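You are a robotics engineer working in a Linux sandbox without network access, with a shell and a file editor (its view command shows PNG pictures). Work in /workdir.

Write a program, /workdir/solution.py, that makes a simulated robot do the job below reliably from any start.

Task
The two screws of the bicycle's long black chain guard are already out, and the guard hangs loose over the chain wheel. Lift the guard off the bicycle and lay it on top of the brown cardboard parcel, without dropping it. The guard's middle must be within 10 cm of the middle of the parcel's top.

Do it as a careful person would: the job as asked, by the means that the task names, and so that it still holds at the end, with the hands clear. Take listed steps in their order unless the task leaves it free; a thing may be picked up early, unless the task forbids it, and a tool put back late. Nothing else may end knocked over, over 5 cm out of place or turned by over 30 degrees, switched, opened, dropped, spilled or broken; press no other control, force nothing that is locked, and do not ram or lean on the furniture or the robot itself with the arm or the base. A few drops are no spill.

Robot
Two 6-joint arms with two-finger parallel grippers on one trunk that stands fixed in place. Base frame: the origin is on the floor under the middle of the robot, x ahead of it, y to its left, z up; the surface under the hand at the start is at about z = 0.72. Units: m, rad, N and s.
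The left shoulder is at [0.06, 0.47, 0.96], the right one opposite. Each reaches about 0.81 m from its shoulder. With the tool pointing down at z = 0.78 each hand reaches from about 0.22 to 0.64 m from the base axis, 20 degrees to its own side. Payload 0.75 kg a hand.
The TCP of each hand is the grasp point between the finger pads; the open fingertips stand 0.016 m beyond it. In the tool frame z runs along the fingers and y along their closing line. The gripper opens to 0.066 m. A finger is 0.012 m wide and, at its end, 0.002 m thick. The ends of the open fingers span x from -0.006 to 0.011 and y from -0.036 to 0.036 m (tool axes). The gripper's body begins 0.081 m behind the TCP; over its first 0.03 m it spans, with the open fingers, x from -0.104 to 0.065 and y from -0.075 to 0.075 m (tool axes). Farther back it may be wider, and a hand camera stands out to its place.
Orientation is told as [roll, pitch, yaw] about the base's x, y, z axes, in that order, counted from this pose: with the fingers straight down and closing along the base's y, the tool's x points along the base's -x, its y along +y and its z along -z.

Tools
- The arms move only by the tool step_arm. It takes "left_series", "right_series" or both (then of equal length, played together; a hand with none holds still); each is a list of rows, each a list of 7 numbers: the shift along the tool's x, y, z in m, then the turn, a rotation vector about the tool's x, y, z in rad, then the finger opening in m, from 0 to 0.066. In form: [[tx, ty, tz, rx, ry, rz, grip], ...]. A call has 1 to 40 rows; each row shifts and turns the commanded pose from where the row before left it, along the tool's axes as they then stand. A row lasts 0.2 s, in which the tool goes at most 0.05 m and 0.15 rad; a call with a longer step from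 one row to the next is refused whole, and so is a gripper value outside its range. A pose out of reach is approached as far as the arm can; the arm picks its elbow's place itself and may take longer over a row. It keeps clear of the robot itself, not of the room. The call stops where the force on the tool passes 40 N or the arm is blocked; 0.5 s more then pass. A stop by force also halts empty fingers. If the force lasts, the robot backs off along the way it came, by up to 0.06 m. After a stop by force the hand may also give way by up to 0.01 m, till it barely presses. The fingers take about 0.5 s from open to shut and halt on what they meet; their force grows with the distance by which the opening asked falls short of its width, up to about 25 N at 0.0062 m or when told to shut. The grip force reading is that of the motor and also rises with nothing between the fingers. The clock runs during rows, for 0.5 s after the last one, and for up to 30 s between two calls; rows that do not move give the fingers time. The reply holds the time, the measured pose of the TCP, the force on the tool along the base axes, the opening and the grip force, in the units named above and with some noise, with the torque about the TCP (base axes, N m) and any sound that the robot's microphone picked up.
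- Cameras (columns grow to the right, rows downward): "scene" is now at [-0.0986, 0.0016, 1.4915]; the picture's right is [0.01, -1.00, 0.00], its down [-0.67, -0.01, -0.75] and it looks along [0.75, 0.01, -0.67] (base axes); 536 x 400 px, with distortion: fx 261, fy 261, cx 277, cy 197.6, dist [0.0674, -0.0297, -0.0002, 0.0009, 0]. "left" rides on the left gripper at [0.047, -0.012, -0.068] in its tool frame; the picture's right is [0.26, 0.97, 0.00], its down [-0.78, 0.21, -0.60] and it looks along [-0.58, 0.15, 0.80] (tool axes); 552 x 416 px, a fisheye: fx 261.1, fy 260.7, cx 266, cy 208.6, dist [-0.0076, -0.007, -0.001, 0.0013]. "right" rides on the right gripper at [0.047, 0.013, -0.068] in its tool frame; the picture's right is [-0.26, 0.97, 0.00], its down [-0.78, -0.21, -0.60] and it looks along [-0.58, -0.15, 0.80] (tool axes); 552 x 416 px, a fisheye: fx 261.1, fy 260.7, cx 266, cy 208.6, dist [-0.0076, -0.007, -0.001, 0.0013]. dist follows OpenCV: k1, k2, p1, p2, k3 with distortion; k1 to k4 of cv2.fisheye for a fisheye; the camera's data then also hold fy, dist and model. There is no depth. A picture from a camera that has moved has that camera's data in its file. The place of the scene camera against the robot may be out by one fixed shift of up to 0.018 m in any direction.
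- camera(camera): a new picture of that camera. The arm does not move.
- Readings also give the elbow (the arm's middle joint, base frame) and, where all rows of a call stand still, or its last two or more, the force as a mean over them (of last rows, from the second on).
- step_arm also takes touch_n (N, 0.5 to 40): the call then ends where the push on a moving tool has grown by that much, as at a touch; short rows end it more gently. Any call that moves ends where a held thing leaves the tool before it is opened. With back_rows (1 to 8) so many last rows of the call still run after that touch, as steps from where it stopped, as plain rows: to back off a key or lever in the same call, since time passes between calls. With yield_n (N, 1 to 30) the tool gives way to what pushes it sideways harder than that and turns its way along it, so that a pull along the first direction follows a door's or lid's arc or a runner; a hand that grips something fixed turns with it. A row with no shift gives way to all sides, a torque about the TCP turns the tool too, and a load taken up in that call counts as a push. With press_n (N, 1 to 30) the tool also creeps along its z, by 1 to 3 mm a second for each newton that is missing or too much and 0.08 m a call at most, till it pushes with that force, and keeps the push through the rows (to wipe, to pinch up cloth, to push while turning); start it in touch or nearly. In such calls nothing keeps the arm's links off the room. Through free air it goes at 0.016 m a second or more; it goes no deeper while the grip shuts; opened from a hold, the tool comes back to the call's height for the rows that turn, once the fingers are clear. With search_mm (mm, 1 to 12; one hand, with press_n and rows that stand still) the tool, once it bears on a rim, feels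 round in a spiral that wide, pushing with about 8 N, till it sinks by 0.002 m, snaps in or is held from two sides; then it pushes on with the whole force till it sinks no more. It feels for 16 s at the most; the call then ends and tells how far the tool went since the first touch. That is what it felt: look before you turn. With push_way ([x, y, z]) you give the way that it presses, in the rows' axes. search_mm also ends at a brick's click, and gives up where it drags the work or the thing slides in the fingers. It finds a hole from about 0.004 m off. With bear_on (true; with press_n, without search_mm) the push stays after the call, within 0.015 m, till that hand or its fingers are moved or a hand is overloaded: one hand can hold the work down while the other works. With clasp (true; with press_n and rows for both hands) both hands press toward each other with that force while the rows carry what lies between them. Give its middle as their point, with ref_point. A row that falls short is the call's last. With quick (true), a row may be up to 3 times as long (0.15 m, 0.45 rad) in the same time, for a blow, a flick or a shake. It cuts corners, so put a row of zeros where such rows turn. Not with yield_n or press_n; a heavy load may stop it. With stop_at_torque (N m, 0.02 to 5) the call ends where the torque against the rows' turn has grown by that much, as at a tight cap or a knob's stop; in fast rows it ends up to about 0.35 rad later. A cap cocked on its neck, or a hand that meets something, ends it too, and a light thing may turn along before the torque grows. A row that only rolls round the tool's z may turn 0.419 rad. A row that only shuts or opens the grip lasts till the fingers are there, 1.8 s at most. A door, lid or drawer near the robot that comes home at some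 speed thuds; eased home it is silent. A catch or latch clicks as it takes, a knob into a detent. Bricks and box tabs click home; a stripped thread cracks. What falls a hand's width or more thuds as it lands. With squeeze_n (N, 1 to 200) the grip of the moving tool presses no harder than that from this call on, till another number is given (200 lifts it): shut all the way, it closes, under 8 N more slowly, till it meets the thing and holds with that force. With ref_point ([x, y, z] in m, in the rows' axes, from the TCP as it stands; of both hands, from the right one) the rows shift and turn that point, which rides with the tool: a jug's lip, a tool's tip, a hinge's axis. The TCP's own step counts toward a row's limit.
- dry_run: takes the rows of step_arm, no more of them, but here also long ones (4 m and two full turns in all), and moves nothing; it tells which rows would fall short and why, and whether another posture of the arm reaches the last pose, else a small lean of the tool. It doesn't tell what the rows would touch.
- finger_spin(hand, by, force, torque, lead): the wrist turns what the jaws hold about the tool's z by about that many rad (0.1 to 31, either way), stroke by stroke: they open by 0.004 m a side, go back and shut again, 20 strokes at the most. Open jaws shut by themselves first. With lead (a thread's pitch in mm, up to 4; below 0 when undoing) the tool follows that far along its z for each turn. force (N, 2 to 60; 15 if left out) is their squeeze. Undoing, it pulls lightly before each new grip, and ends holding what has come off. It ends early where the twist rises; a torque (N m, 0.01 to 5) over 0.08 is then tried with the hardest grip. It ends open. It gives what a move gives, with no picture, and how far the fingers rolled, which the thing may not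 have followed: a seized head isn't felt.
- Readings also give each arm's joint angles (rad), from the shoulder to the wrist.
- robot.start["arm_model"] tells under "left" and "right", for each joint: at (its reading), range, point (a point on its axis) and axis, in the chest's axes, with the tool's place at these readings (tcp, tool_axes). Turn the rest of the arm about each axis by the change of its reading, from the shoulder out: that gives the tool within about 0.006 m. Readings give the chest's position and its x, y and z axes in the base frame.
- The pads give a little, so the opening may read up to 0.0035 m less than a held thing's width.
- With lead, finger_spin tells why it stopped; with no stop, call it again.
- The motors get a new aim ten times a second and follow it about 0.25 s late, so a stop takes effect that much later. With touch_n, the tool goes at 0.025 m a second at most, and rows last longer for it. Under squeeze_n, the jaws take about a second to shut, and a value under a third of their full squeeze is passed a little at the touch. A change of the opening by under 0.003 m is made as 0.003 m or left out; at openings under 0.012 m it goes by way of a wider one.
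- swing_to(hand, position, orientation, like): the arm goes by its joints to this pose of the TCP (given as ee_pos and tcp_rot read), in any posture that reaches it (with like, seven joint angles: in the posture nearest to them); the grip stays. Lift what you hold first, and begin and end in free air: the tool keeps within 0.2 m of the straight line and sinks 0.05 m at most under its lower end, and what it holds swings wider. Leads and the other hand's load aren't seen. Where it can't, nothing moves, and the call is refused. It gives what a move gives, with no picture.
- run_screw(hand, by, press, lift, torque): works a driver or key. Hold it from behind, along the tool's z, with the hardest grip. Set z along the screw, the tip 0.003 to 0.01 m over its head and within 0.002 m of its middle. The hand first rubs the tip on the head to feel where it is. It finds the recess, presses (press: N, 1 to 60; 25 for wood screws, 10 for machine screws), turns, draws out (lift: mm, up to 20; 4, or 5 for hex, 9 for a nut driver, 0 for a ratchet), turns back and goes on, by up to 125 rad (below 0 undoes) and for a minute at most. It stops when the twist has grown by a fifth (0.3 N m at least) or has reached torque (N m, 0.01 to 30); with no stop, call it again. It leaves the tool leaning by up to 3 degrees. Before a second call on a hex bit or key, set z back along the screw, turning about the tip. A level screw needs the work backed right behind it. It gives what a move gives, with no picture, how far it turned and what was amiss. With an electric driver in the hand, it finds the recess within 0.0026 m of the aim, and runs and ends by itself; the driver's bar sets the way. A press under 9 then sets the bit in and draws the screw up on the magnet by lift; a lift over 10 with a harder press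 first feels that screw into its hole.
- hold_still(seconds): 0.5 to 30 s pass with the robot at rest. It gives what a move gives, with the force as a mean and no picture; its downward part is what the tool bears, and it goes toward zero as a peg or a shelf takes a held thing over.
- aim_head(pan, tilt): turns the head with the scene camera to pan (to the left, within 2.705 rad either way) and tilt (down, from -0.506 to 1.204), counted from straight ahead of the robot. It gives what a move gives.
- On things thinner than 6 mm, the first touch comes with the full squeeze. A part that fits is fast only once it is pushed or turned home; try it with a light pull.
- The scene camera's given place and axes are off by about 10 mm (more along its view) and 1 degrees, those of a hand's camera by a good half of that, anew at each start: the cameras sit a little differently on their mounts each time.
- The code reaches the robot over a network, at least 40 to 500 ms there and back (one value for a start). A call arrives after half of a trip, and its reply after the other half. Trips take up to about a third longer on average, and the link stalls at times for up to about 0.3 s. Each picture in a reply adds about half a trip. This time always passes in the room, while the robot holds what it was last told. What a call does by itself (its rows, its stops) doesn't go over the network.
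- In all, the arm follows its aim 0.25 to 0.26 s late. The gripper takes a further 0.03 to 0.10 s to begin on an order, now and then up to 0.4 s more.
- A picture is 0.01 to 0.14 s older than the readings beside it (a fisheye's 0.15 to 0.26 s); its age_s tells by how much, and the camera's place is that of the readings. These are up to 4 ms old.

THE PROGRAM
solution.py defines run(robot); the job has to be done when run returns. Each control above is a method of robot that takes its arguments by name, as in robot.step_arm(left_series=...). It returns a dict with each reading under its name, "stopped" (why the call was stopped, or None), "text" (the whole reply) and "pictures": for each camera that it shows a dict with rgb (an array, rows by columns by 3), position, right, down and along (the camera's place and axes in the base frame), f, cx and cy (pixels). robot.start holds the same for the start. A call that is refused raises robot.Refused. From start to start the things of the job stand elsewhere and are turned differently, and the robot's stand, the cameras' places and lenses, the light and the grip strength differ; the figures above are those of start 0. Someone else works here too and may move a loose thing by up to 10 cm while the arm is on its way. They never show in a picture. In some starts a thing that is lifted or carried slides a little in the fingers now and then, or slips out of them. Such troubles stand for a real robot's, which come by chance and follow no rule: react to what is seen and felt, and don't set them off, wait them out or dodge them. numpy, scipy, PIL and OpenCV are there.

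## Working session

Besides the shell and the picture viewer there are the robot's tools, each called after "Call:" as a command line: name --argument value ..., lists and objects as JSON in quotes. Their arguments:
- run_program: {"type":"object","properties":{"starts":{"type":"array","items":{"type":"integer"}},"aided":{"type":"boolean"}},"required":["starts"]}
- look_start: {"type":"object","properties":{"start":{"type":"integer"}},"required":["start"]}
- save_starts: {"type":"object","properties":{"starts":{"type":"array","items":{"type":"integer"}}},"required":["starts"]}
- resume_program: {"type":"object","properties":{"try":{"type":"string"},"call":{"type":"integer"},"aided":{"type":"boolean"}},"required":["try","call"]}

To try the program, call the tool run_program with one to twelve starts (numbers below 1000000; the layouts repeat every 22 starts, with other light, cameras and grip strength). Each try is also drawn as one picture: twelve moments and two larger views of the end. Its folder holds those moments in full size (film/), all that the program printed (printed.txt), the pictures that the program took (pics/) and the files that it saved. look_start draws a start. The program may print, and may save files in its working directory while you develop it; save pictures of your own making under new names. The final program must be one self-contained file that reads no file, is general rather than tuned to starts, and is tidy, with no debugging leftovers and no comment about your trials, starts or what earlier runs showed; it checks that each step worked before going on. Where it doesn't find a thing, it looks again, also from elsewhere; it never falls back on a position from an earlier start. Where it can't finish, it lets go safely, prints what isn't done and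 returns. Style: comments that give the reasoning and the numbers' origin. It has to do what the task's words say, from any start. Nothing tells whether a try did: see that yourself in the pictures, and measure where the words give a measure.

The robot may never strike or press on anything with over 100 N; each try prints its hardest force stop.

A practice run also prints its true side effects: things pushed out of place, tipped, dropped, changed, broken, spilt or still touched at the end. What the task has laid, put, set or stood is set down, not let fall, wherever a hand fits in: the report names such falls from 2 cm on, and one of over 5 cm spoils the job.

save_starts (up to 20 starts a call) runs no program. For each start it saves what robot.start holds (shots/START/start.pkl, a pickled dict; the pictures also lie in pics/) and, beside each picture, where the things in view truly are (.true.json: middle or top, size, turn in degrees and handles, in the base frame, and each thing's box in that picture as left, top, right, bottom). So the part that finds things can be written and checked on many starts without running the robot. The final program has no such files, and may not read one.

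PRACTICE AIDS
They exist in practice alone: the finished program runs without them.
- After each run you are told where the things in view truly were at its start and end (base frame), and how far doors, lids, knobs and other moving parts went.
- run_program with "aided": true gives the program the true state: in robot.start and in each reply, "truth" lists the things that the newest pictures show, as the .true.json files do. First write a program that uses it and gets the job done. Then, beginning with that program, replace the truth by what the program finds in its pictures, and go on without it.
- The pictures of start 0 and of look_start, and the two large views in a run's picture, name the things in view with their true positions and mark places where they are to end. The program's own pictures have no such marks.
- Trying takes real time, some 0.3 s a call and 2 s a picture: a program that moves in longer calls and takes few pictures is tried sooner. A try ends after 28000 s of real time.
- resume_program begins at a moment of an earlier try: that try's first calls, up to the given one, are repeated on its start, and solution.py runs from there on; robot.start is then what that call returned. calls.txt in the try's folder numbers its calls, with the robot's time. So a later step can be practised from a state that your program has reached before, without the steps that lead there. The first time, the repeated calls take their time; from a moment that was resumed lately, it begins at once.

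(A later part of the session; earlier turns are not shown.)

Call:
run_program --starts '[9,31,53,75,97]' --aided true

```text
start 9: the program ran to its end; ended at 39 s after 26 calls; force stops 0; side effects: none; picture: runs/026_start9/film.png
truly, at the start (base frame, m): chain guard middle [0.705, 0.223, 1.022], turned -92.0 degrees; parcel middle [0.556, -0.077, 0.795], turned -148.0 degrees; stand catch middle [0.68, 0.631, 1.092], turned to -0.0 degrees (shut 0.0, open 90.0); rear guard bracket middle [0.699, 0.337, 1.11], turned to 0.0 degrees (shut 0.0, open 0.0); front wheel middle [0.722, -0.521, 1.063], turned to -0.6 degrees (shut 0.0, open 360.0); rear sprocket middle [0.715, 0.597, 1.112], turned to -2.3 degrees (shut 0.0, open 360.0); right pedal middle [0.612, 0.232, 0.942], turned to 0.0 degrees (shut 0.0, open 360.0)
truly, at the end (base frame, m): chain guard middle [0.702, 0.215, 1.014], turned -91.0 degrees; parcel middle [0.556, -0.077, 0.795], turned -148.0 degrees; rear brake stirrup middle [0.759, 0.242, 1.053], slid to -0.0 (shut 0.0, open 0.004); rear guard bracket middle [0.699, 0.337, 1.11], turned to -0.0 degrees (shut 0.0, open 0.0); pedal crank middle [0.748, 0.097, 1.058], turned to -1.7 degrees (shut 0.0, open 360.0); right pedal middle [0.612, 0.23, 0.94], turned to 0.0 degrees (shut 0.0, open 360.0); long brake rod middle [0.738, -0.085, 1.269], slid to -0.0 (shut -0.001, open 0.005); bicycle middle [0.761, 0.324, 1.34], turned -90.0 degrees; left pedal middle [0.91, -0.036, 1.176], turned to 0.0 degrees (shut 0.0, open 360.0); rear sprocket middle [0.714, 0.597, 1.112], turned to -4.0 degrees (shut 0.0, open 360.0); rear wheel middle [0.761, 0.597, 1.112], turned to 0.0 degrees (shut 0.0, open 360.0); stand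 catch middle [0.68, 0.631, 1.092], turned to -0.0 degrees (shut 0.0, open 90.0); front wheel middle [0.721, -0.521, 1.062], turned to -0.6 degrees (shut 0.0, open 360.0)
truly, parts that move: stand catch turns from 0 (shut) to 90 (open) degrees: -0 at the start, -0 to -0 on the way, -0 at the end; rear guard bracket turns from 0 (shut) to 0 (open) degrees: 0 at the start, 0 to 0 on the way, -0 at the end; front wheel turns from 0 (shut) to 360 (open) degrees: -0.6 at the start, -0.6 to -0.6 on the way, -0.6 at the end; rear sprocket turns from 0 (shut) to 360 (open) degrees: -2.3 at the start, -4 to -2.3 on the way, -4 at the end; right pedal turns from 0 (shut) to 360 (open) degrees: 0 at the start, 0 to 0 on the way, 0 at the end; rear brake stirrup slides from 0 (shut) to 4 (open) mm: -0 at the start, -0 to -0 on the way, -0 at the end; pedal crank turns from 0 (shut) to 360 (open) degrees: -1 at the start, -1.7 to -1 on the way, -1.7 at the end; rear wheel turns from 0 (shut) to 360 (open) degrees: 0 at the start, 0 to 0 on the way, 0 at the end
[0] survey [ 706  228 1030] [567 -78]
variant (6, 0, 3, 0)
 [0 0 0] [0 0 0] w42 [ 705  223 1021] -92 106 [0.865, 1.178] cr-1.3
 [ 0  0 -6] [0 1 0] w40 [ 705  223 1022] -92 107 [0.865, 1.178] cr-1.6
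 [-2 -6 -6] [ 1  1 -1] w30 [ 704  217 1017] -91 101 [0.845, 1.188] cr-1.6
 stopped in row 5 (left hand): the held thing left the tool; [ 5  3 -2] [ 0 -1  0] w0 [ 702  215 1014] -91 100 [0.835, 1.192] cr-1.7

start 31: the program ran to its end; ended at 51 s after 27 calls; force stops 4, the hardest at 40 N; side effects: chain guard is still touched; picture: runs/026_start31/film.png
truly, at the start (base frame, m): chain guard middle [0.705, 0.223, 1.022], turned -92.0 degrees; parcel middle [0.556, -0.077, 0.795], turned -148.0 degrees; stand catch middle [0.68, 0.631, 1.092], turned to -0.0 degrees (shut 0.0, open 90.0); rear guard bracket middle [0.699, 0.337, 1.11], turned to 0.0 degrees (shut 0.0, open 0.0); front wheel middle [0.722, -0.521, 1.063], turned to -0.6 degrees (shut 0.0, open 360.0); rear sprocket middle [0.715, 0.597, 1.112], turned to -2.3 degrees (shut 0.0, open 360.0); right pedal middle [0.612, 0.232, 0.942], turned to 0.0 degrees (shut 0.0, open 360.0)
truly, at the end (base frame, m): chain guard middle [0.65, 0.22, 1.07], turned -96.0 degrees; parcel middle [0.556, -0.077, 0.795], turned -148.0 degrees; rear brake stirrup middle [0.759, 0.242, 1.053], slid to -0.0 (shut 0.0, open 0.004); pedal crank middle [0.749, 0.097, 1.058], turned to -38.1 degrees (shut 0.0, open 360.0); right pedal middle [0.612, 0.134, 0.884], turned to 0.0 degrees (shut 0.0, open 360.0); long brake rod middle [0.739, -0.085, 1.269], slid to -0.0 (shut -0.001, open 0.005); left pedal middle [0.911, 0.06, 1.232], turned to 0.0 degrees (shut 0.0, open 360.0); bicycle middle [0.762, 0.324, 1.34], turned -90.0 degrees; rear sprocket middle [0.715, 0.597, 1.112], turned to -91.4 degrees (shut 0.0, open 360.0); rear wheel middle [0.762, 0.597, 1.112], turned to 0.0 degrees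 (shut 0.0, open 360.0); front wheel middle [0.722, -0.521, 1.062], turned to -0.6 degrees (shut 0.0, open 360.0); stand catch middle [0.68, 0.631, 1.092], turned to -0.0 degrees (shut 0.0, open 90.0)
truly, parts that move: stand catch turns from 0 (shut) to 90 (open) degrees: -0 at the start, -0 to -0 on the way, -0 at the end; rear guard bracket turns from 0 (shut) to 0 (open) degrees: 0 at the start, 0 to 0 on the way, -0 at the end; front wheel turns from 0 (shut) to 360 (open) degrees: -0.6 at the start, -0.6 to -0.6 on the way, -0.6 at the end; rear sprocket turns from 0 (shut) to 360 (open) degrees: -2.3 at the start, -91.4 to -2.3 on the way, -91.4 at the end; right pedal turns from 0 (shut) to 360 (open) degrees: 0 at the start, 0 to 0 on the way, 0 at the end; rear brake stirrup slides from 0 (shut) to 4 (open) mm: -0 at the start, -0 to -0 on the way, -0 at the end; pedal crank turns from 0 (shut) to 360 (open) degrees: -1 at the start, -38.1 to -1 on the way, -38.1 at the end; rear wheel turns from 0 (shut) to 360 (open) degrees: 0 at the start, 0 to 0 on the way, 0 at the end
[0] survey [ 704  224 1023] [558 -82]
variant (200, 0.007, 3, 0)
 [0 0 0] [0 0 0] w41 [ 705  223 1021] -92 107 [0.865, 1.178] cr-1.9
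 [  3   4 -10] [0 1 1] w35 [ 708  226 1022] -95 117 [0.869, 1.175] cr-18.5
 [  1   1 -18] [ 2  1 -1] w31 [ 708  223 1034] -97 125 [0.892, 1.177] cr-20.6
 [  7   1 -41] [ 4  2 -1] w30 [ 707  224 1038] -97 128 [0.9, 1.175] cr-20.8
 [  3  -1 -14] [0 2 0] w28 [ 650  220 1070] -96 132 [0.92, 1.22] cr-38.1

start 53: the program ran to its end; ended at 37 s after 24 calls; force stops 1, the hardest at 40 N; side effects: chain guard is still touched; picture: runs/026_start53/film.png
truly, at the start (base frame, m): chain guard middle [0.705, 0.223, 1.022], turned -92.0 degrees; parcel middle [0.556, -0.077, 0.795], turned -148.0 degrees; stand catch middle [0.68, 0.631, 1.092], turned to -0.0 degrees (shut 0.0, open 90.0); rear guard bracket middle [0.699, 0.337, 1.11], turned to 0.0 degrees (shut 0.0, open 0.0); front wheel middle [0.722, -0.521, 1.063], turned to -0.6 degrees (shut 0.0, open 360.0); rear sprocket middle [0.715, 0.597, 1.112], turned to -2.3 degrees (shut 0.0, open 360.0); right pedal middle [0.612, 0.232, 0.942], turned to 0.0 degrees (shut 0.0, open 360.0)
truly, at the end (base frame, m): chain guard middle [0.705, 0.224, 1.021], turned -92.0 degrees; parcel middle [0.556, -0.077, 0.795], turned -148.0 degrees; rear brake stirrup middle [0.759, 0.242, 1.053], slid to -0.0 (shut 0.0, open 0.004); pedal crank middle [0.749, 0.097, 1.058], turned to -4.2 degrees (shut 0.0, open 360.0); right pedal middle [0.612, 0.225, 0.935], turned to 0.0 degrees (shut 0.0, open 360.0); long brake rod middle [0.739, -0.085, 1.269], slid to -0.0 (shut -0.001, open 0.005); left pedal middle [0.911, -0.031, 1.182], turned to 0.0 degrees (shut 0.0, open 360.0); bicycle middle [0.762, 0.324, 1.34], turned -90.0 degrees; rear sprocket middle [0.715, 0.597, 1.112], turned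 to -10.0 degrees (shut 0.0, open 360.0); rear wheel middle [0.762, 0.597, 1.112], turned to 0.0 degrees (shut 0.0, open 360.0); pliers handle middle [0.837, 0.336, 0.729], turned to -0.0 degrees (shut -13.0, open 22.0); front wheel middle [0.722, -0.521, 1.062], turned to -0.6 degrees (shut 0.0, open 360.0); stand catch middle [0.68, 0.631, 1.092], turned to -0.0 degrees (shut 0.0, open 90.0)
truly, parts that move: stand catch turns from 0 (shut) to 90 (open) degrees: -0 at the start, -0 to -0 on the way, -0 at the end; rear guard bracket turns from 0 (shut) to 0 (open) degrees: 0 at the start, 0 to 0 on the way, -0 at the end; front wheel turns from 0 (shut) to 360 (open) degrees: -0.6 at the start, -0.6 to -0.6 on the way, -0.6 at the end; rear sprocket turns from 0 (shut) to 360 (open) degrees: -2.3 at the start, -10 to -2.3 on the way, -10 at the end; right pedal turns from 0 (shut) to 360 (open) degrees: 0 at the start, 0 to 0 on the way, 0 at the end; rear brake stirrup slides from 0 (shut) to 4 (open) mm: -0 at the start, -0 to -0 on the way, -0 at the end; pedal crank turns from 0 (shut) to 360 (open) degrees: -1 at the start, -4.2 to -1 on the way, -4.2 at the end; rear wheel turns from 0 (shut) to 360 (open) degrees: 0 at the start, 0 to 0 on the way, 0 at the end
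[0] survey [ 695  218 1015] [549 -82]
variant (6, 0.007, 3, 0)
 [0 0 0] [0 0 0] w42 [ 705  223 1022] -92 106 [0.865, 1.178] cr-1.3
 [ 4  5 -5] [0 0 1] w40 [ 705  224 1021] -92 107 [0.865, 1.178] cr-3.3
 stopped in row 7 (left hand): the held thing left the tool; [-3 -4 -4] [ 0  0 -1] w22 [ 705  224 1021] -92 107 [0.865, 1.178] cr-4.2

start 75: the program ran to its end; ended at 52 s after 28 calls; force stops 3, the hardest at 40 N; side effects: chain guard is still touched; picture: runs/026_start75/film.png
truly, at the start (base frame, m): chain guard middle [0.705, 0.223, 1.022], turned -92.0 degrees; parcel middle [0.556, -0.077, 0.795], turned -148.0 degrees; stand catch middle [0.68, 0.631, 1.092], turned to -0.0 degrees (shut 0.0, open 90.0); rear guard bracket middle [0.699, 0.337, 1.11], turned to 0.0 degrees (shut 0.0, open 0.0); front wheel middle [0.722, -0.521, 1.063], turned to -0.6 degrees (shut 0.0, open 360.0); rear sprocket middle [0.715, 0.597, 1.112], turned to -2.3 degrees (shut 0.0, open 360.0); right pedal middle [0.612, 0.232, 0.942], turned to 0.0 degrees (shut 0.0, open 360.0)
truly, at the end (base frame, m): chain guard middle [0.653, 0.213, 1.078], turned -103.0 degrees; parcel middle [0.556, -0.077, 0.795], turned -148.0 degrees; rear brake stirrup middle [0.759, 0.242, 1.053], slid to -0.0 (shut 0.0, open 0.004); pedal crank middle [0.749, 0.097, 1.058], turned to -19.1 degrees (shut 0.0, open 360.0); right pedal middle [0.612, 0.189, 0.906], turned to 0.0 degrees (shut 0.0, open 360.0); long brake rod middle [0.739, -0.085, 1.269], slid to -0.0 (shut -0.001, open 0.005); bicycle middle [0.762, 0.324, 1.34], turned -90.0 degrees; left pedal middle [0.911, 0.005, 1.211], turned to 0.0 degrees (shut 0.0, open 360.0); rear sprocket middle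 [0.715, 0.597, 1.112], turned to -45.9 degrees (shut 0.0, open 360.0); rear wheel middle [0.762, 0.597, 1.112], turned to 0.0 degrees (shut 0.0, open 360.0); front wheel middle [0.722, -0.521, 1.062], turned to -0.6 degrees (shut 0.0, open 360.0); stand catch middle [0.68, 0.631, 1.092], turned to -0.0 degrees (shut 0.0, open 90.0)
truly, parts that move: stand catch turns from 0 (shut) to 90 (open) degrees: -0 at the start, -0 to -0 on the way, -0 at the end; rear guard bracket turns from 0 (shut) to 0 (open) degrees: 0 at the start, 0 to 0 on the way, -0 at the end; front wheel turns from 0 (shut) to 360 (open) degrees: -0.6 at the start, -0.6 to -0.6 on the way, -0.6 at the end; rear sprocket turns from 0 (shut) to 360 (open) degrees: -2.3 at the start, -45.9 to -2.3 on the way, -45.9 at the end; right pedal turns from 0 (shut) to 360 (open) degrees: 0 at the start, 0 to 0 on the way, 0 at the end; rear brake stirrup slides from 0 (shut) to 4 (open) mm: -0 at the start, -0 to -0 on the way, -0 at the end; pedal crank turns from 0 (shut) to 360 (open) degrees: -1 at the start, -19.1 to -1 on the way, -19.1 at the end; rear wheel turns from 0 (shut) to 360 (open) degrees: 0 at the start, 0 to 0 on the way, 0 at the end
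[0] survey [ 710  229 1029] [560 -71]
variant (12, 0.007, 6, 0)
 [0 0 0] [0 0 0] w42 [ 705  223 1021] -92 107 [0.865, 1.178] cr-1.3
 [ 6  4 -8] [0 1 1] w40 [ 705  224 1021] -93 108 [0.865, 1.177] cr-4.9
 [  6   7 -21] [1 1 0] w38 [ 705  224 1022] -93 111 [0.866, 1.177] cr-9.0
 [  3  -2 -23] [1 2 0] w32 [ 704  218 1048] -96 125 [0.913, 1.183] cr-19.1
 [-1  1  2] [0 0 0] w31 [ 653  213 1078] -103 130 [0.922, 1.235] cr-19.1

start 97: the program ran to its end; ended at 41 s after 26 calls; force stops 0; side effects: chain guard is still touched; picture: runs/026_start97/film.png
truly, at the start (base frame, m): chain guard middle [0.705, 0.223, 1.022], turned -92.0 degrees; parcel middle [0.556, -0.077, 0.795], turned -148.0 degrees; stand catch middle [0.68, 0.631, 1.092], turned to -0.0 degrees (shut 0.0, open 90.0); rear guard bracket middle [0.699, 0.337, 1.11], turned to 0.0 degrees (shut 0.0, open 0.0); front wheel middle [0.722, -0.521, 1.063], turned to -0.6 degrees (shut 0.0, open 360.0); rear sprocket middle [0.715, 0.597, 1.112], turned to -2.3 degrees (shut 0.0, open 360.0); right pedal middle [0.612, 0.232, 0.942], turned to 0.0 degrees (shut 0.0, open 360.0)
truly, at the end (base frame, m): chain guard middle [0.71, 0.227, 1.033], turned -97.0 degrees; parcel middle [0.556, -0.077, 0.795], turned -148.0 degrees; rear brake stirrup middle [0.76, 0.242, 1.053], slid to -0.0 (shut 0.0, open 0.004); pedal crank middle [0.749, 0.097, 1.058], turned to -20.9 degrees (shut 0.0, open 360.0); right pedal middle [0.612, 0.184, 0.903], turned to 0.0 degrees (shut 0.0, open 360.0); left pedal middle [0.912, 0.01, 1.213], turned to 0.0 degrees (shut 0.0, open 360.0); long brake rod middle [0.739, -0.085, 1.269], slid to -0.0 (shut -0.001, open 0.005); bicycle middle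 [0.762, 0.324, 1.34], turned -90.0 degrees; rear sprocket middle [0.715, 0.597, 1.112], turned to -50.1 degrees (shut 0.0, open 360.0); rear wheel middle [0.762, 0.597, 1.112], turned to 0.0 degrees (shut 0.0, open 360.0); pliers handle middle [0.837, 0.336, 0.729], turned to -0.0 degrees (shut -13.0, open 22.0); combination pliers middle [0.865, 0.344, 0.728], turned -90.0 degrees; bicycle stand middle [0.761, 0.58, 0.887], turned to -0.0 degrees (shut 0.0, open 72.0); front wheel middle [0.722, -0.521, 1.063], turned to -0.6 degrees (shut 0.0, open 360.0); brown rag middle [0.724, 0.464, 0.735], its own corners [[0.773, 0.485, 0.721], [0.755, 0.565, 0.72], [0.701, 0.48, 0.721], [0.784, 0.413, 0.722]], 25% lying open
truly, parts that move: stand catch turns from 0 (shut) to 90 (open) degrees: -0 at the start, -0 to -0 on the way, -0 at the end; rear guard bracket turns from 0 (shut) to 0 (open) degrees: 0 at the start, 0 to 0 on the way, -0 at the end; front wheel turns from 0 (shut) to 360 (open) degrees: -0.6 at the start, -0.6 to -0.6 on the way, -0.6 at the end; rear sprocket turns from 0 (shut) to 360 (open) degrees: -2.3 at the start, -50.1 to -2.3 on the way, -50.1 at the end; right pedal turns from 0 (shut) to 360 (open) degrees: 0 at the start, 0 to 0 on the way, 0 at the end; rear brake stirrup slides from 0 (shut) to 4 (open) mm: -0 at the start, -0 to -0 on the way, -0 at the end; pedal crank turns from 0 (shut) to 360 (open) degrees: -1 at the start, -20.9 to -1 on the way, -20.9 at the end; rear wheel turns from 0 (shut) to 360 (open) degrees: 0 at the start, 0 to 0 on the way, 0 at the end
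[0] survey [ 719  243 1015] [550 -62]
variant (200, 0.005, 6, 6)
 [0 0 0] [0 0 0] w41 [ 705  223 1021] -92 107 [0.865, 1.178] cr-2.3
 [  4   2 -10] [-2  3  2] w41 [ 706  224 1021] -94 111 [0.866, 1.177] cr-9.0
 [  4   5 -27] [2 2 0] w36 [ 709  226 1024] -95 119 [0.873, 1.174] cr-19.3
 stopped in row 14 (left hand): the arm was blocked; the comm[  9   4 -47] [ 3  4 -1] w31 [ 710  227 1033] -97 128 [0.897, 1.169] cr-20.9
```

```bash
cd /workdir/dev; ls -la; wc -l p*.py dbgrun.py; cat mk.sh; cat p1_geom.py p2_view.py
```

```text
total 22068
drwxr-xr-x 2 agent agent     4096 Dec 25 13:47 .
drwxr-xr-x 7 agent agent     4096 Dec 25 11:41 ..
-rw-r--r-- 1 agent agent      278 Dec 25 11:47 G0.pkl
-rw-r--r-- 1 agent agent  7554302 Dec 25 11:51 ba2.pkl
-rw-r--r-- 1 agent agent     3007 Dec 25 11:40 base.py
-rw-r--r-- 1 agent agent     1580 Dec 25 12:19 bk.py
-rw-r--r-- 1 agent agent     1043 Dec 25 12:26 cl.py
-rw-r--r-- 1 agent agent     1714 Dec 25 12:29 cl2.py
-rw-r--r-- 1 agent agent     1040 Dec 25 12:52 data.py
-rw-r--r-- 1 agent agent     1191 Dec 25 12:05 dbg.py
-rw-r--r-- 1 agent agent     2162 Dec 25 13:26 dbgrun.py
-rw-r--r-- 1 agent agent      886 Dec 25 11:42 e1.py
-rw-r--r-- 1 agent agent      853 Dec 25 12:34 e10.py
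-rw-r--r-- 1 agent agent     1043 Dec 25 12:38 e11.py
-rw-r--r-- 1 agent agent     1314 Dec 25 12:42 e12.py
-rw-r--r-- 1 agent agent      816 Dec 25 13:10 e13.py
-rw-r--r-- 1 agent agent      157 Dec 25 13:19 e14.py
-rw-r--r-- 1 agent agent      650 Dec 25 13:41 e15.py
-rw-r--r-- 1 agent agent      711 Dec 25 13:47 e16.py
-rw-r--r-- 1 agent agent      666 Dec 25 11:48 e2.py
-rw-r--r-- 1 agent agent      640 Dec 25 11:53 e3.py
-rw-r--r-- 1 agent agent     1067 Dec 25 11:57 e4.py
-rw-r--r-- 1 agent agent      276 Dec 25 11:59 e5.py
-rw-r--r-- 1 agent agent      483 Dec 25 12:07 e6.py
-rw-r--r-- 1 agent agent      602 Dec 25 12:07 e7.py
-rw-r--r-- 1 agent agent     2359 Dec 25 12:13 e8.py
-rw-r--r-- 1 agent agent      961 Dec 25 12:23 e9.py
-rw-r--r-- 1 agent agent     1088 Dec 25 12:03 fing.py
-rw-r--r-- 1 agent agent     2339 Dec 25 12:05 fing2.py
-rw-r--r-- 1 agent agent      776 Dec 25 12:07 g1.py
-rw-r--r-- 1 agent agent     2939 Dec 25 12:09 g2.py
-rw-r--r-- 1 agent agent 14710149 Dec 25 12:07 gfit.pkl
-rw-r--r-- 1 agent agent     2671 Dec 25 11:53 hdr.py
-rw-r--r-- 1 agent agent      318 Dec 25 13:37 lp.py
-rw-r--r-- 1 agent agent      521 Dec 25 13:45 m2.py
-rw-r--r-- 1 agent agent      482 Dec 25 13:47 m3.py
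-rw-r--r-- 1 agent agent      145 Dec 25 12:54 mk.sh
-rw-r--r-- 1 agent agent     2579 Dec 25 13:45 mock.py
-rw-r--r-- 1 agent agent      593 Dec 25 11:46 mont.py
-rw-r--r-- 1 agent agent      942 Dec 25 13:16 mv.py
-rw-r--r-- 1 agent agent     1128 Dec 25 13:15 mv2.py
-rw-r--r-- 1 agent agent      183 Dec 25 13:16 mv3.py
-rw-r--r-- 1 agent agent      230 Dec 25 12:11 ov.py
-rw-r--r-- 1 agent agent     2624 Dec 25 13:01 p1_geom.py
-rw-r--r-- 1 agent agent    11728 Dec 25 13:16 p2_view.py
-rw-r--r-- 1 agent agent     6530 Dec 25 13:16 p3_models.py
-rw-r--r-- 1 agent agent     5731 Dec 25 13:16 p3b_models.py
-rw-r--r-- 1 agent agent     8236 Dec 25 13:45 p4_arm.py
-rw-r--r-- 1 agent agent     6008 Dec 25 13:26 p5_find.py
-rw-r--r-- 1 agent agent     7591 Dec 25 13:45 p6_hand.py
-rw-r--r-- 1 agent agent     9137 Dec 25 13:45 p7_plan.py
-rw-r--r-- 1 agent agent    14089 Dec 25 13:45 p8_job.py
-rw-r--r-- 1 agent agent     1847 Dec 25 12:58 s5.py
-rw-r--r-- 1 agent agent     3557 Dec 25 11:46 sfm.py
-rw-r--r-- 1 agent agent      534 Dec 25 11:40 t1.py
-rw-r--r-- 1 agent agent     1242 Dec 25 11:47 t2.py
-rw-r--r-- 1 agent agent      854 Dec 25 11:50 t3.py
-rw-r--r-- 1 agent agent     1388 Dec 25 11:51 t4.py
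-rw-r--r-- 1 agent agent     1680 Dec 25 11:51 t5.py
-rw-r--r-- 1 agent agent     1287 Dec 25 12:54 tf.py
-rw-r--r-- 1 agent agent      687 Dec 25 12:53 tg.py
-rw-r--r-- 1 agent agent      416 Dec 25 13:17 tg2.py
-rw-r--r-- 1 agent agent     1021 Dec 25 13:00 tp.py
-rw-r--r-- 1 agent agent      645 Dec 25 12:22 vb.py
-rw-r--r-- 1 agent agent      338 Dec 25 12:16 vf.py
-rw-r--r-- 1 agent agent      485 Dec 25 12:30 vl.py
-rw-r--r-- 1 agent agent      581 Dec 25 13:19 vm.py
-rw-r--r-- 1 agent agent     2269 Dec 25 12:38 xh.py
-rw-r--r-- 1 agent agent     2288 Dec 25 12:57 xh_.py
   82 p1_geom.py
  223 p2_view.py
  121 p3_models.py
  103 p3b_models.py
  159 p4_arm.py
  115 p5_find.py
  146 p6_hand.py
  168 p7_plan.py
  296 p8_job.py
   36 dbgrun.py
 1449 total
cd /workdir/dev; cat p1_geom.py p2_view.py p3_models.py p3b_models.py p4_arm.py p5_find.py p6_hand.py p7_plan.py p8_job.py "$@" > ../solution.py
from itertools import product

import cv2
import numpy as np
from numpy.linalg import inv as inverse
from scipy.ndimage import map_coordinates
from scipy.spatial import cKDTree
from scipy.spatial.transform import Rotation

X, Y, Z = np.eye(3)
HANDS = ("left", "right")
DOWN = np.diag([-1.0, 1, -1])                # tool axes at a read orientation of zero
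TABLE = 0.72                                # height of the counter (robot's description)


# ---------------------------------------------------------------- poses (4 x 4 matrices)

def unit(v):
    v = np.asarray(v, float)
    return v / (np.linalg.norm(v, axis=-1, keepdims=True) + 1e-12)


def pose(rotation=np.eye(3), position=(0, 0, 0)):
    """One pose, or a stack of them where either part is a stack."""
    T = np.zeros(np.broadcast_shapes(np.shape(rotation)[:-2], np.shape(position)[:-1]) + (4, 4))
    T[..., :3, :3], T[..., :3, 3], T[..., 3, 3] = rotation, position, 1
    return T


def turn(vector):
    vector = np.asarray(vector, float)
    return Rotation.from_rotvec(vector.reshape(-1, 3)).as_matrix().reshape(vector.shape + (3,))


def turn_of(rotation):
    return Rotation.from_matrix(rotation).as_rotvec()


def about(axis, angles):
    return turn(np.multiply.outer(angles, axis))


def apply(T, points):
    """Points carried by one pose, or by each pose of a stack."""
    points = np.asarray(points)
    moved = np.atleast_2d(points) @ np.swapaxes(T[..., :3, :3], -1, -2) + T[..., None, :3, 3]
    return moved[..., 0, :] if points.ndim == 1 else moved


def shifted(T, by):
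    return pose(T[..., :3, :3], T[..., :3, 3] + by)


def backed(tool, by):
    """The tool drawn back along its fingers."""
    return shifted(tool, -by * tool[..., :3, 2])


def axes(z, y):
    """The rotation with this z axis whose y axis is nearest to y."""
    z = unit(z)
    x = unit(np.cross(y, z))
    return np.column_stack([x, np.cross(z, x), z])


def nudged(T, steps, pivot):
    """T after steps (shift, turn about pivot), all in T's own axes; one step or a stack."""
    steps = np.asarray(steps)
    R = turn(steps[..., 3:])
    return T @ pose(R, steps[..., :3] + pivot - R @ pivot)


def along(corners, step):
    """Evenly spaced points on a polyline, and the direction at each."""
    corners = np.asarray(corners, float)
    legs = np.diff(corners, axis=0)
    run = np.r_[0, np.cumsum(np.linalg.norm(legs, axis=1))]
    count = max(1, round(run[-1] / step))
    at = (np.arange(count) + 0.5) * run[-1] / count
    points = np.column_stack([np.interp(at, run, c) for c in corners.T])
    return points, unit(legs[np.searchsorted(run, at) - 1])


# ---------------------------------------------------------------- pictures

BINS = 16                                   # directions of an edge's bright side


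class View:
    """One picture, its lens, and maps of its edges."""

    def __init__(self, picture):
        self.lens = picture
        frame = np.column_stack([picture["right"], picture["down"], picture["along"]])
        self.place = pose(Rotation.from_matrix(frame).as_matrix(), picture["position"])
        rgb = np.asarray(picture["rgb"], np.float32)
        self.height, self.width = rgb.shape[:2]
        self.usable = np.zeros(rgb.shape[:2], np.uint8)
        self.usable[2:-2, 2:-2] = 1
        if picture.get("model") == "fisheye":   # its picture is black beyond 285 px
            v, u = np.indices(rgb.shape[:2])
            self.usable[np.hypot(u - picture["cx"], v - picture["cy"]) > 278] = 0
        # The counter is white marble, so the brightest tenth gives exposure and colour cast.
        grey = rgb.mean(2)
        white = rgb[grey >= np.percentile(grey[self.usable > 0], 90)].mean(0)
        self.colour = cv2.GaussianBlur(rgb / (white + 1), (0, 0), 1.0)
        self.grey = self.colour.mean(2)
        # Cardboard: red exceeds blue by 0.11 to 0.17 of the sum, and green lies half way.
        red, green, blue = np.moveaxis(self.colour, -1, 0)
        warmth = (red - blue) / (3 * self.grey + 0.05)
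        self.cardboard = (np.clip((warmth - 0.05) / 0.04, 0, 1) * (self.grey > 0.24)
                          * (np.abs(green - 0.55 * red - 0.45 * blue) < 0.27 * (red - blue)))
        # Gold on black: a spot, under 30 px wide, that is warmer than all around it.
        spots = cv2.morphologyEx(cv2.GaussianBlur(red - blue, (0, 0), 2), cv2.MORPH_TOPHAT, np.ones((31, 31)))
        self.gold = cv2.GaussianBlur(np.clip(spots / 0.06, 0, 1), (0, 0), 3)
        # The root lifts the weak edges between black parts.
        lifted = np.sqrt(self.grey + 0.01)
        self.slope = [cv2.Sobel(lifted, cv2.CV_32F, *d, scale=1 / 8) for d in ((1, 0), (0, 1))]
        self.fields = {}

    @property
    def eye(self):
        return self.place[:3, 3]

    def project(self, points):
        """Pixels of base-frame points; what the lens cannot see lands far outside."""
        k = self.lens["dist"]
        x, y, z = np.moveaxis((points - self.eye) @ self.place[:3, :3], -1, 0)
        if self.lens.get("model") == "fisheye":
            r = np.hypot(x, y) + 1e-9
            angle = np.minimum(np.arctan2(r, z), 1.5)
            a2 = angle * angle
            gain = angle * (1 + a2 * (k[0] + a2 * (k[1] + a2 * (k[2] + a2 * k[3])))) / r
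            u, v = x * gain, y * gain
        else:
            z = np.maximum(z, 1e-3)
            x, y = x / z, y / z
            r2 = np.minimum(x * x + y * y, 2.5)     # the polynomial folds back farther out
            gain = 1 + r2 * (k[0] + r2 * (k[1] + r2 * k[4]))
            u = x * gain + 2 * k[2] * x * y + k[3] * (r2 + 2 * x * x)
            v = y * gain + 2 * k[3] * x * y + k[2] * (r2 + 2 * y * y)
        return np.stack([self.lens["f"] * u + self.lens["cx"],
                         self.lens["fy"] * v + self.lens["cy"]], -1)

    def rays(self, pixels):
        """Base-frame directions of pixels."""
        lens = self.lens
        K = np.array([[lens["f"], 0, lens["cx"]], [0, lens["fy"], lens["cy"]], [0, 0, 1]])
        model = cv2.fisheye if lens.get("model") == "fisheye" else cv2
        flat = model.undistortPoints(np.asarray(pixels, float).reshape(-1, 1, 2), K,
                                     np.asarray(lens["dist"], float))[:, 0]
        return unit(np.column_stack([flat, np.ones(len(flat))])) @ self.place[:3, :3].T

    def cell(self, pixels):
        """Row and column of pixels; those outside fall on the unusable border."""
        return (np.clip(pixels[..., 1] + 0.5, 0, self.height - 1).astype(int),
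                np.clip(pixels[..., 0] + 0.5, 0, self.width - 1).astype(int))

    def sees(self, points):
        return self.usable[self.cell(self.project(points))] > 0

    def bright(self, points):
        """The share of points that lie on something too bright to be black paint."""
        cells = self.cell(self.project(points))
        return (np.clip((self.grey[cells] - 0.45) * 5, 0, 1) * self.usable[cells]).mean(-1)

    def hide_balls(self, balls):
        """Marks balls, given as rows (x, y, z, radius), as blocking the view."""
        for ball, at in zip(balls, self.project(balls[:, :3])):
            x, y, z = (ball[:3] - self.eye) @ self.place[:3, :3]
            if z > 0 and np.abs(at).max() < 2000:
                size = self.lens["f"] * ball[3] / np.linalg.norm([x, y, z])
                cv2.circle(self.usable, tuple(map(int, at)), int(size), 0, -1)
        self.fields = {}

    def hide(self, points, margin):
        """Marks the hull of these points, widened by margin (px), as blocking the view."""
        hull = cv2.convexHull(np.clip(self.project(points), -3000, 3000).astype(np.int32))
        cv2.fillConvexPoly(self.usable, hull, 0)
        cv2.polylines(self.usable, [hull], True, 0, 2 * margin)
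        self.fields = {}

    def field(self, spread):
        """Per direction: how well an edge within about `spread` px supports an outline."""
        if not self.fields:
            gx, gy = self.slope
            size = np.hypot(gx, gy) + 1e-9
            v, u = np.indices(size.shape, np.float32)
            crest = np.ones(size.shape, bool)
            for side in (1, -1):
                crest &= size >= cv2.remap(size, u + side * gx / size, v + side * gy / size,
                                           cv2.INTER_LINEAR)
            # Saturating at a step of some 4 % of white makes faint and strong edges count alike.
            strength = crest * self.usable * size ** 2 / (size ** 2 + 0.014 ** 2)
            bearing = np.arctan2(gy, gx)
            lobes = np.array([strength * np.exp(12 * (np.cos(bearing - b * 2 * np.pi / BINS) - 1))
                              for b in range(BINS)], np.float32)
            # The background is mostly, but not always, the brighter side.
            self.fields[0] = lobes + 0.6 * np.roll(lobes, BINS // 2, 0)
        if spread not in self.fields:
            lobes = np.array([cv2.GaussianBlur(m, (0, 0), spread) for m in self.fields[0]])
            lobes = np.minimum(lobes * spread * 2.5, 1)
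            lobes -= 0.7 * lobes.mean(0)            # clutter fits every direction, so none
            lobes[:, self.usable == 0] = 0.15       # hidden parts speak neither for nor against
            self.fields[spread] = lobes
        return self.fields[spread]


def edge_strip(corners, outward, step):
    """Rows (point, direction, outward direction) along an edge of a model."""
    points, ahead = along(corners, step)
    out = outward(points, ahead) if callable(outward) else np.broadcast_to(outward, points.shape)
    return np.stack([points, ahead, out], 1)


def outline(view, edges, T):
    """Pixels, outward normals and pixels per metre of model edges at one pose or a stack."""
    at = view.project(apply(T, edges[:, 0]))
    ahead = view.project(apply(T, edges[:, 0] + 1e-3 * edges[:, 1])) - at
    out = view.project(apply(T, edges[:, 0] + 1e-3 * edges[:, 2])) - at
    normal = unit(ahead[..., ::-1] * [1, -1])
    normal *= np.where((normal * out).sum(-1, keepdims=True) < 0, -1, 1)
    return at, normal, 1e3 * np.linalg.norm(ahead, axis=-1)


def bin_of(normal):
    return np.round(np.arctan2(normal[..., 1], normal[..., 0]) * BINS / 2 / np.pi).astype(int) % BINS


def thinned(view, edges, T, count):
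    """At most `count` edge points in sight, spread evenly over the picture."""
    at, _, scale = outline(view, edges, T)
    run = np.cumsum(scale * view.usable[view.cell(at)])
    if run[-1] <= 0:
        return edges[:0]
    return edges[np.unique(np.searchsorted(run, (np.arange(count) + 0.5) * run[-1] / count))]


def leverage(view, edges, T, pivot):
    """Outline, and how many pixels each point moves outward per unit of each step of T."""
    at, normal, _ = outline(view, edges, T)
    moved = view.project(apply(nudged(T, 1e-4 * np.eye(6), pivot), edges[:, 0]))
    return at, normal, ((moved - at) * normal).sum(-1).T / 1e-4


def nearest_edges(view, at, normal, reach):
    """Offset (px) along each normal of the best edge within reach, and its weight."""
    offsets = np.arange(-reach - 1, reach + 1.01, 0.5)
    tangent = normal[:, ::-1] * [1, -1]
    grid = (at[:, None, None] + offsets[:, None, None] * normal[:, None, None]
            + np.arange(-2, 3)[:, None] * tangent[:, None, None])
    gx, gy = (map_coordinates(s, [grid[..., 1], grid[..., 0]], order=1).mean(2) for s in view.slope)
    across = gx * normal[:, :1] + gy * normal[:, 1:]
    size = np.abs(across)
    before, peak, after = size[:, :-2], size[:, 1:-1], size[:, 2:]
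    weight = (peak ** 2 / (peak ** 2 + 0.01 ** 2) * (peak >= before) * (peak >= after)
              * (peak / (np.hypot(gx, gy)[:, 1:-1] + 1e-9)) ** 8
              * np.where(across[:, 1:-1] > 0, 1, 0.7) * np.exp(-(offsets[1:-1] / reach) ** 2))
    best = np.arange(len(at)), weight.argmax(1)
    fine = 0.25 * (after - before)[best] / ((2 * peak - before - after)[best] + 1e-9)
    return offsets[1:-1][best[1]] + np.clip(fine, -0.25, 0.25), weight[best] * view.usable[view.cell(at)]


def align(view, model, T, doubt, pivot=np.zeros(3), spreads=(8, 5, 3, 2), swarm=2500):
    """Moves a model from about T until its outline lies on the picture's edges.

    `doubt` holds the standard deviations of T (shift, turn about pivot; own axes). A swarm
    of poses is narrowed on ever sharper edge maps, which gets past the bicycle's many false
    edges; least squares then gives the last fraction of a pixel. Returns the pose and the
    share of the outline that edges bear out.
    """
    doubt, pivot = np.asarray(doubt, float), np.asarray(pivot, float)
    prior = np.diag(doubt ** -2.0)
    chance = np.random.default_rng(0)
    steps = chance.normal(size=(3 * swarm, 6)) * doubt
    steps[0] = 0
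    best = steps[0]
    for spread in np.repeat(spreads, 2):
        now = nudged(T, best, pivot)
        edges = thinned(view, model.edges(apply(inverse(now), view.eye)), now, 110)
        if len(edges) < 12:
            return T, 0.0
        _, normal, lever = leverage(view, edges, now, pivot)
        poses = nudged(T, steps, pivot)
        cells = view.cell(view.project(apply(poses, edges[:, 0])))
        merit = view.field(spread)[(bin_of(normal), *cells)].mean(1)
        merit -= model.misfit(view, poses) + 0.004 * ((steps / doubt) ** 2).sum(1)
        leaders = steps[np.argsort(-merit)[:swarm // 40]]
        best = leaders[0]
        # Offspring scatter such that their outlines move by about the present spread.
        scatter = np.linalg.inv(lever.T @ lever / len(lever) / (0.4 * spread) ** 2 + 4 * prior)
        steps = np.vstack([leaders, np.repeat(leaders, 40, 0)
                           + chance.normal(size=(40 * len(leaders), 6)) @ np.linalg.cholesky(scatter).T])
    for reach in (4, 3, 3, 2, 2, 2):
        now = nudged(T, best, pivot)
        edges = thinned(view, model.edges(apply(inverse(now), view.eye)), now, 250)
        if len(edges) < 12:
            return T, 0.0
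        at, normal, lever = leverage(view, edges, now, pivot)
        offset, weight = nearest_edges(view, at, normal, reach)
        # Neighbouring points err together, so each counts as if it were 3 px uncertain.
        trust = lever.T * weight / (1 + (2 * offset / reach) ** 2) / 3.0 ** 2
        best = best + np.linalg.solve(trust @ lever + prior, trust @ offset - prior @ best)
    return nudged(T, best, pivot), float(np.mean((weight > 0.25) & (np.abs(offset) < 1.5)))
```

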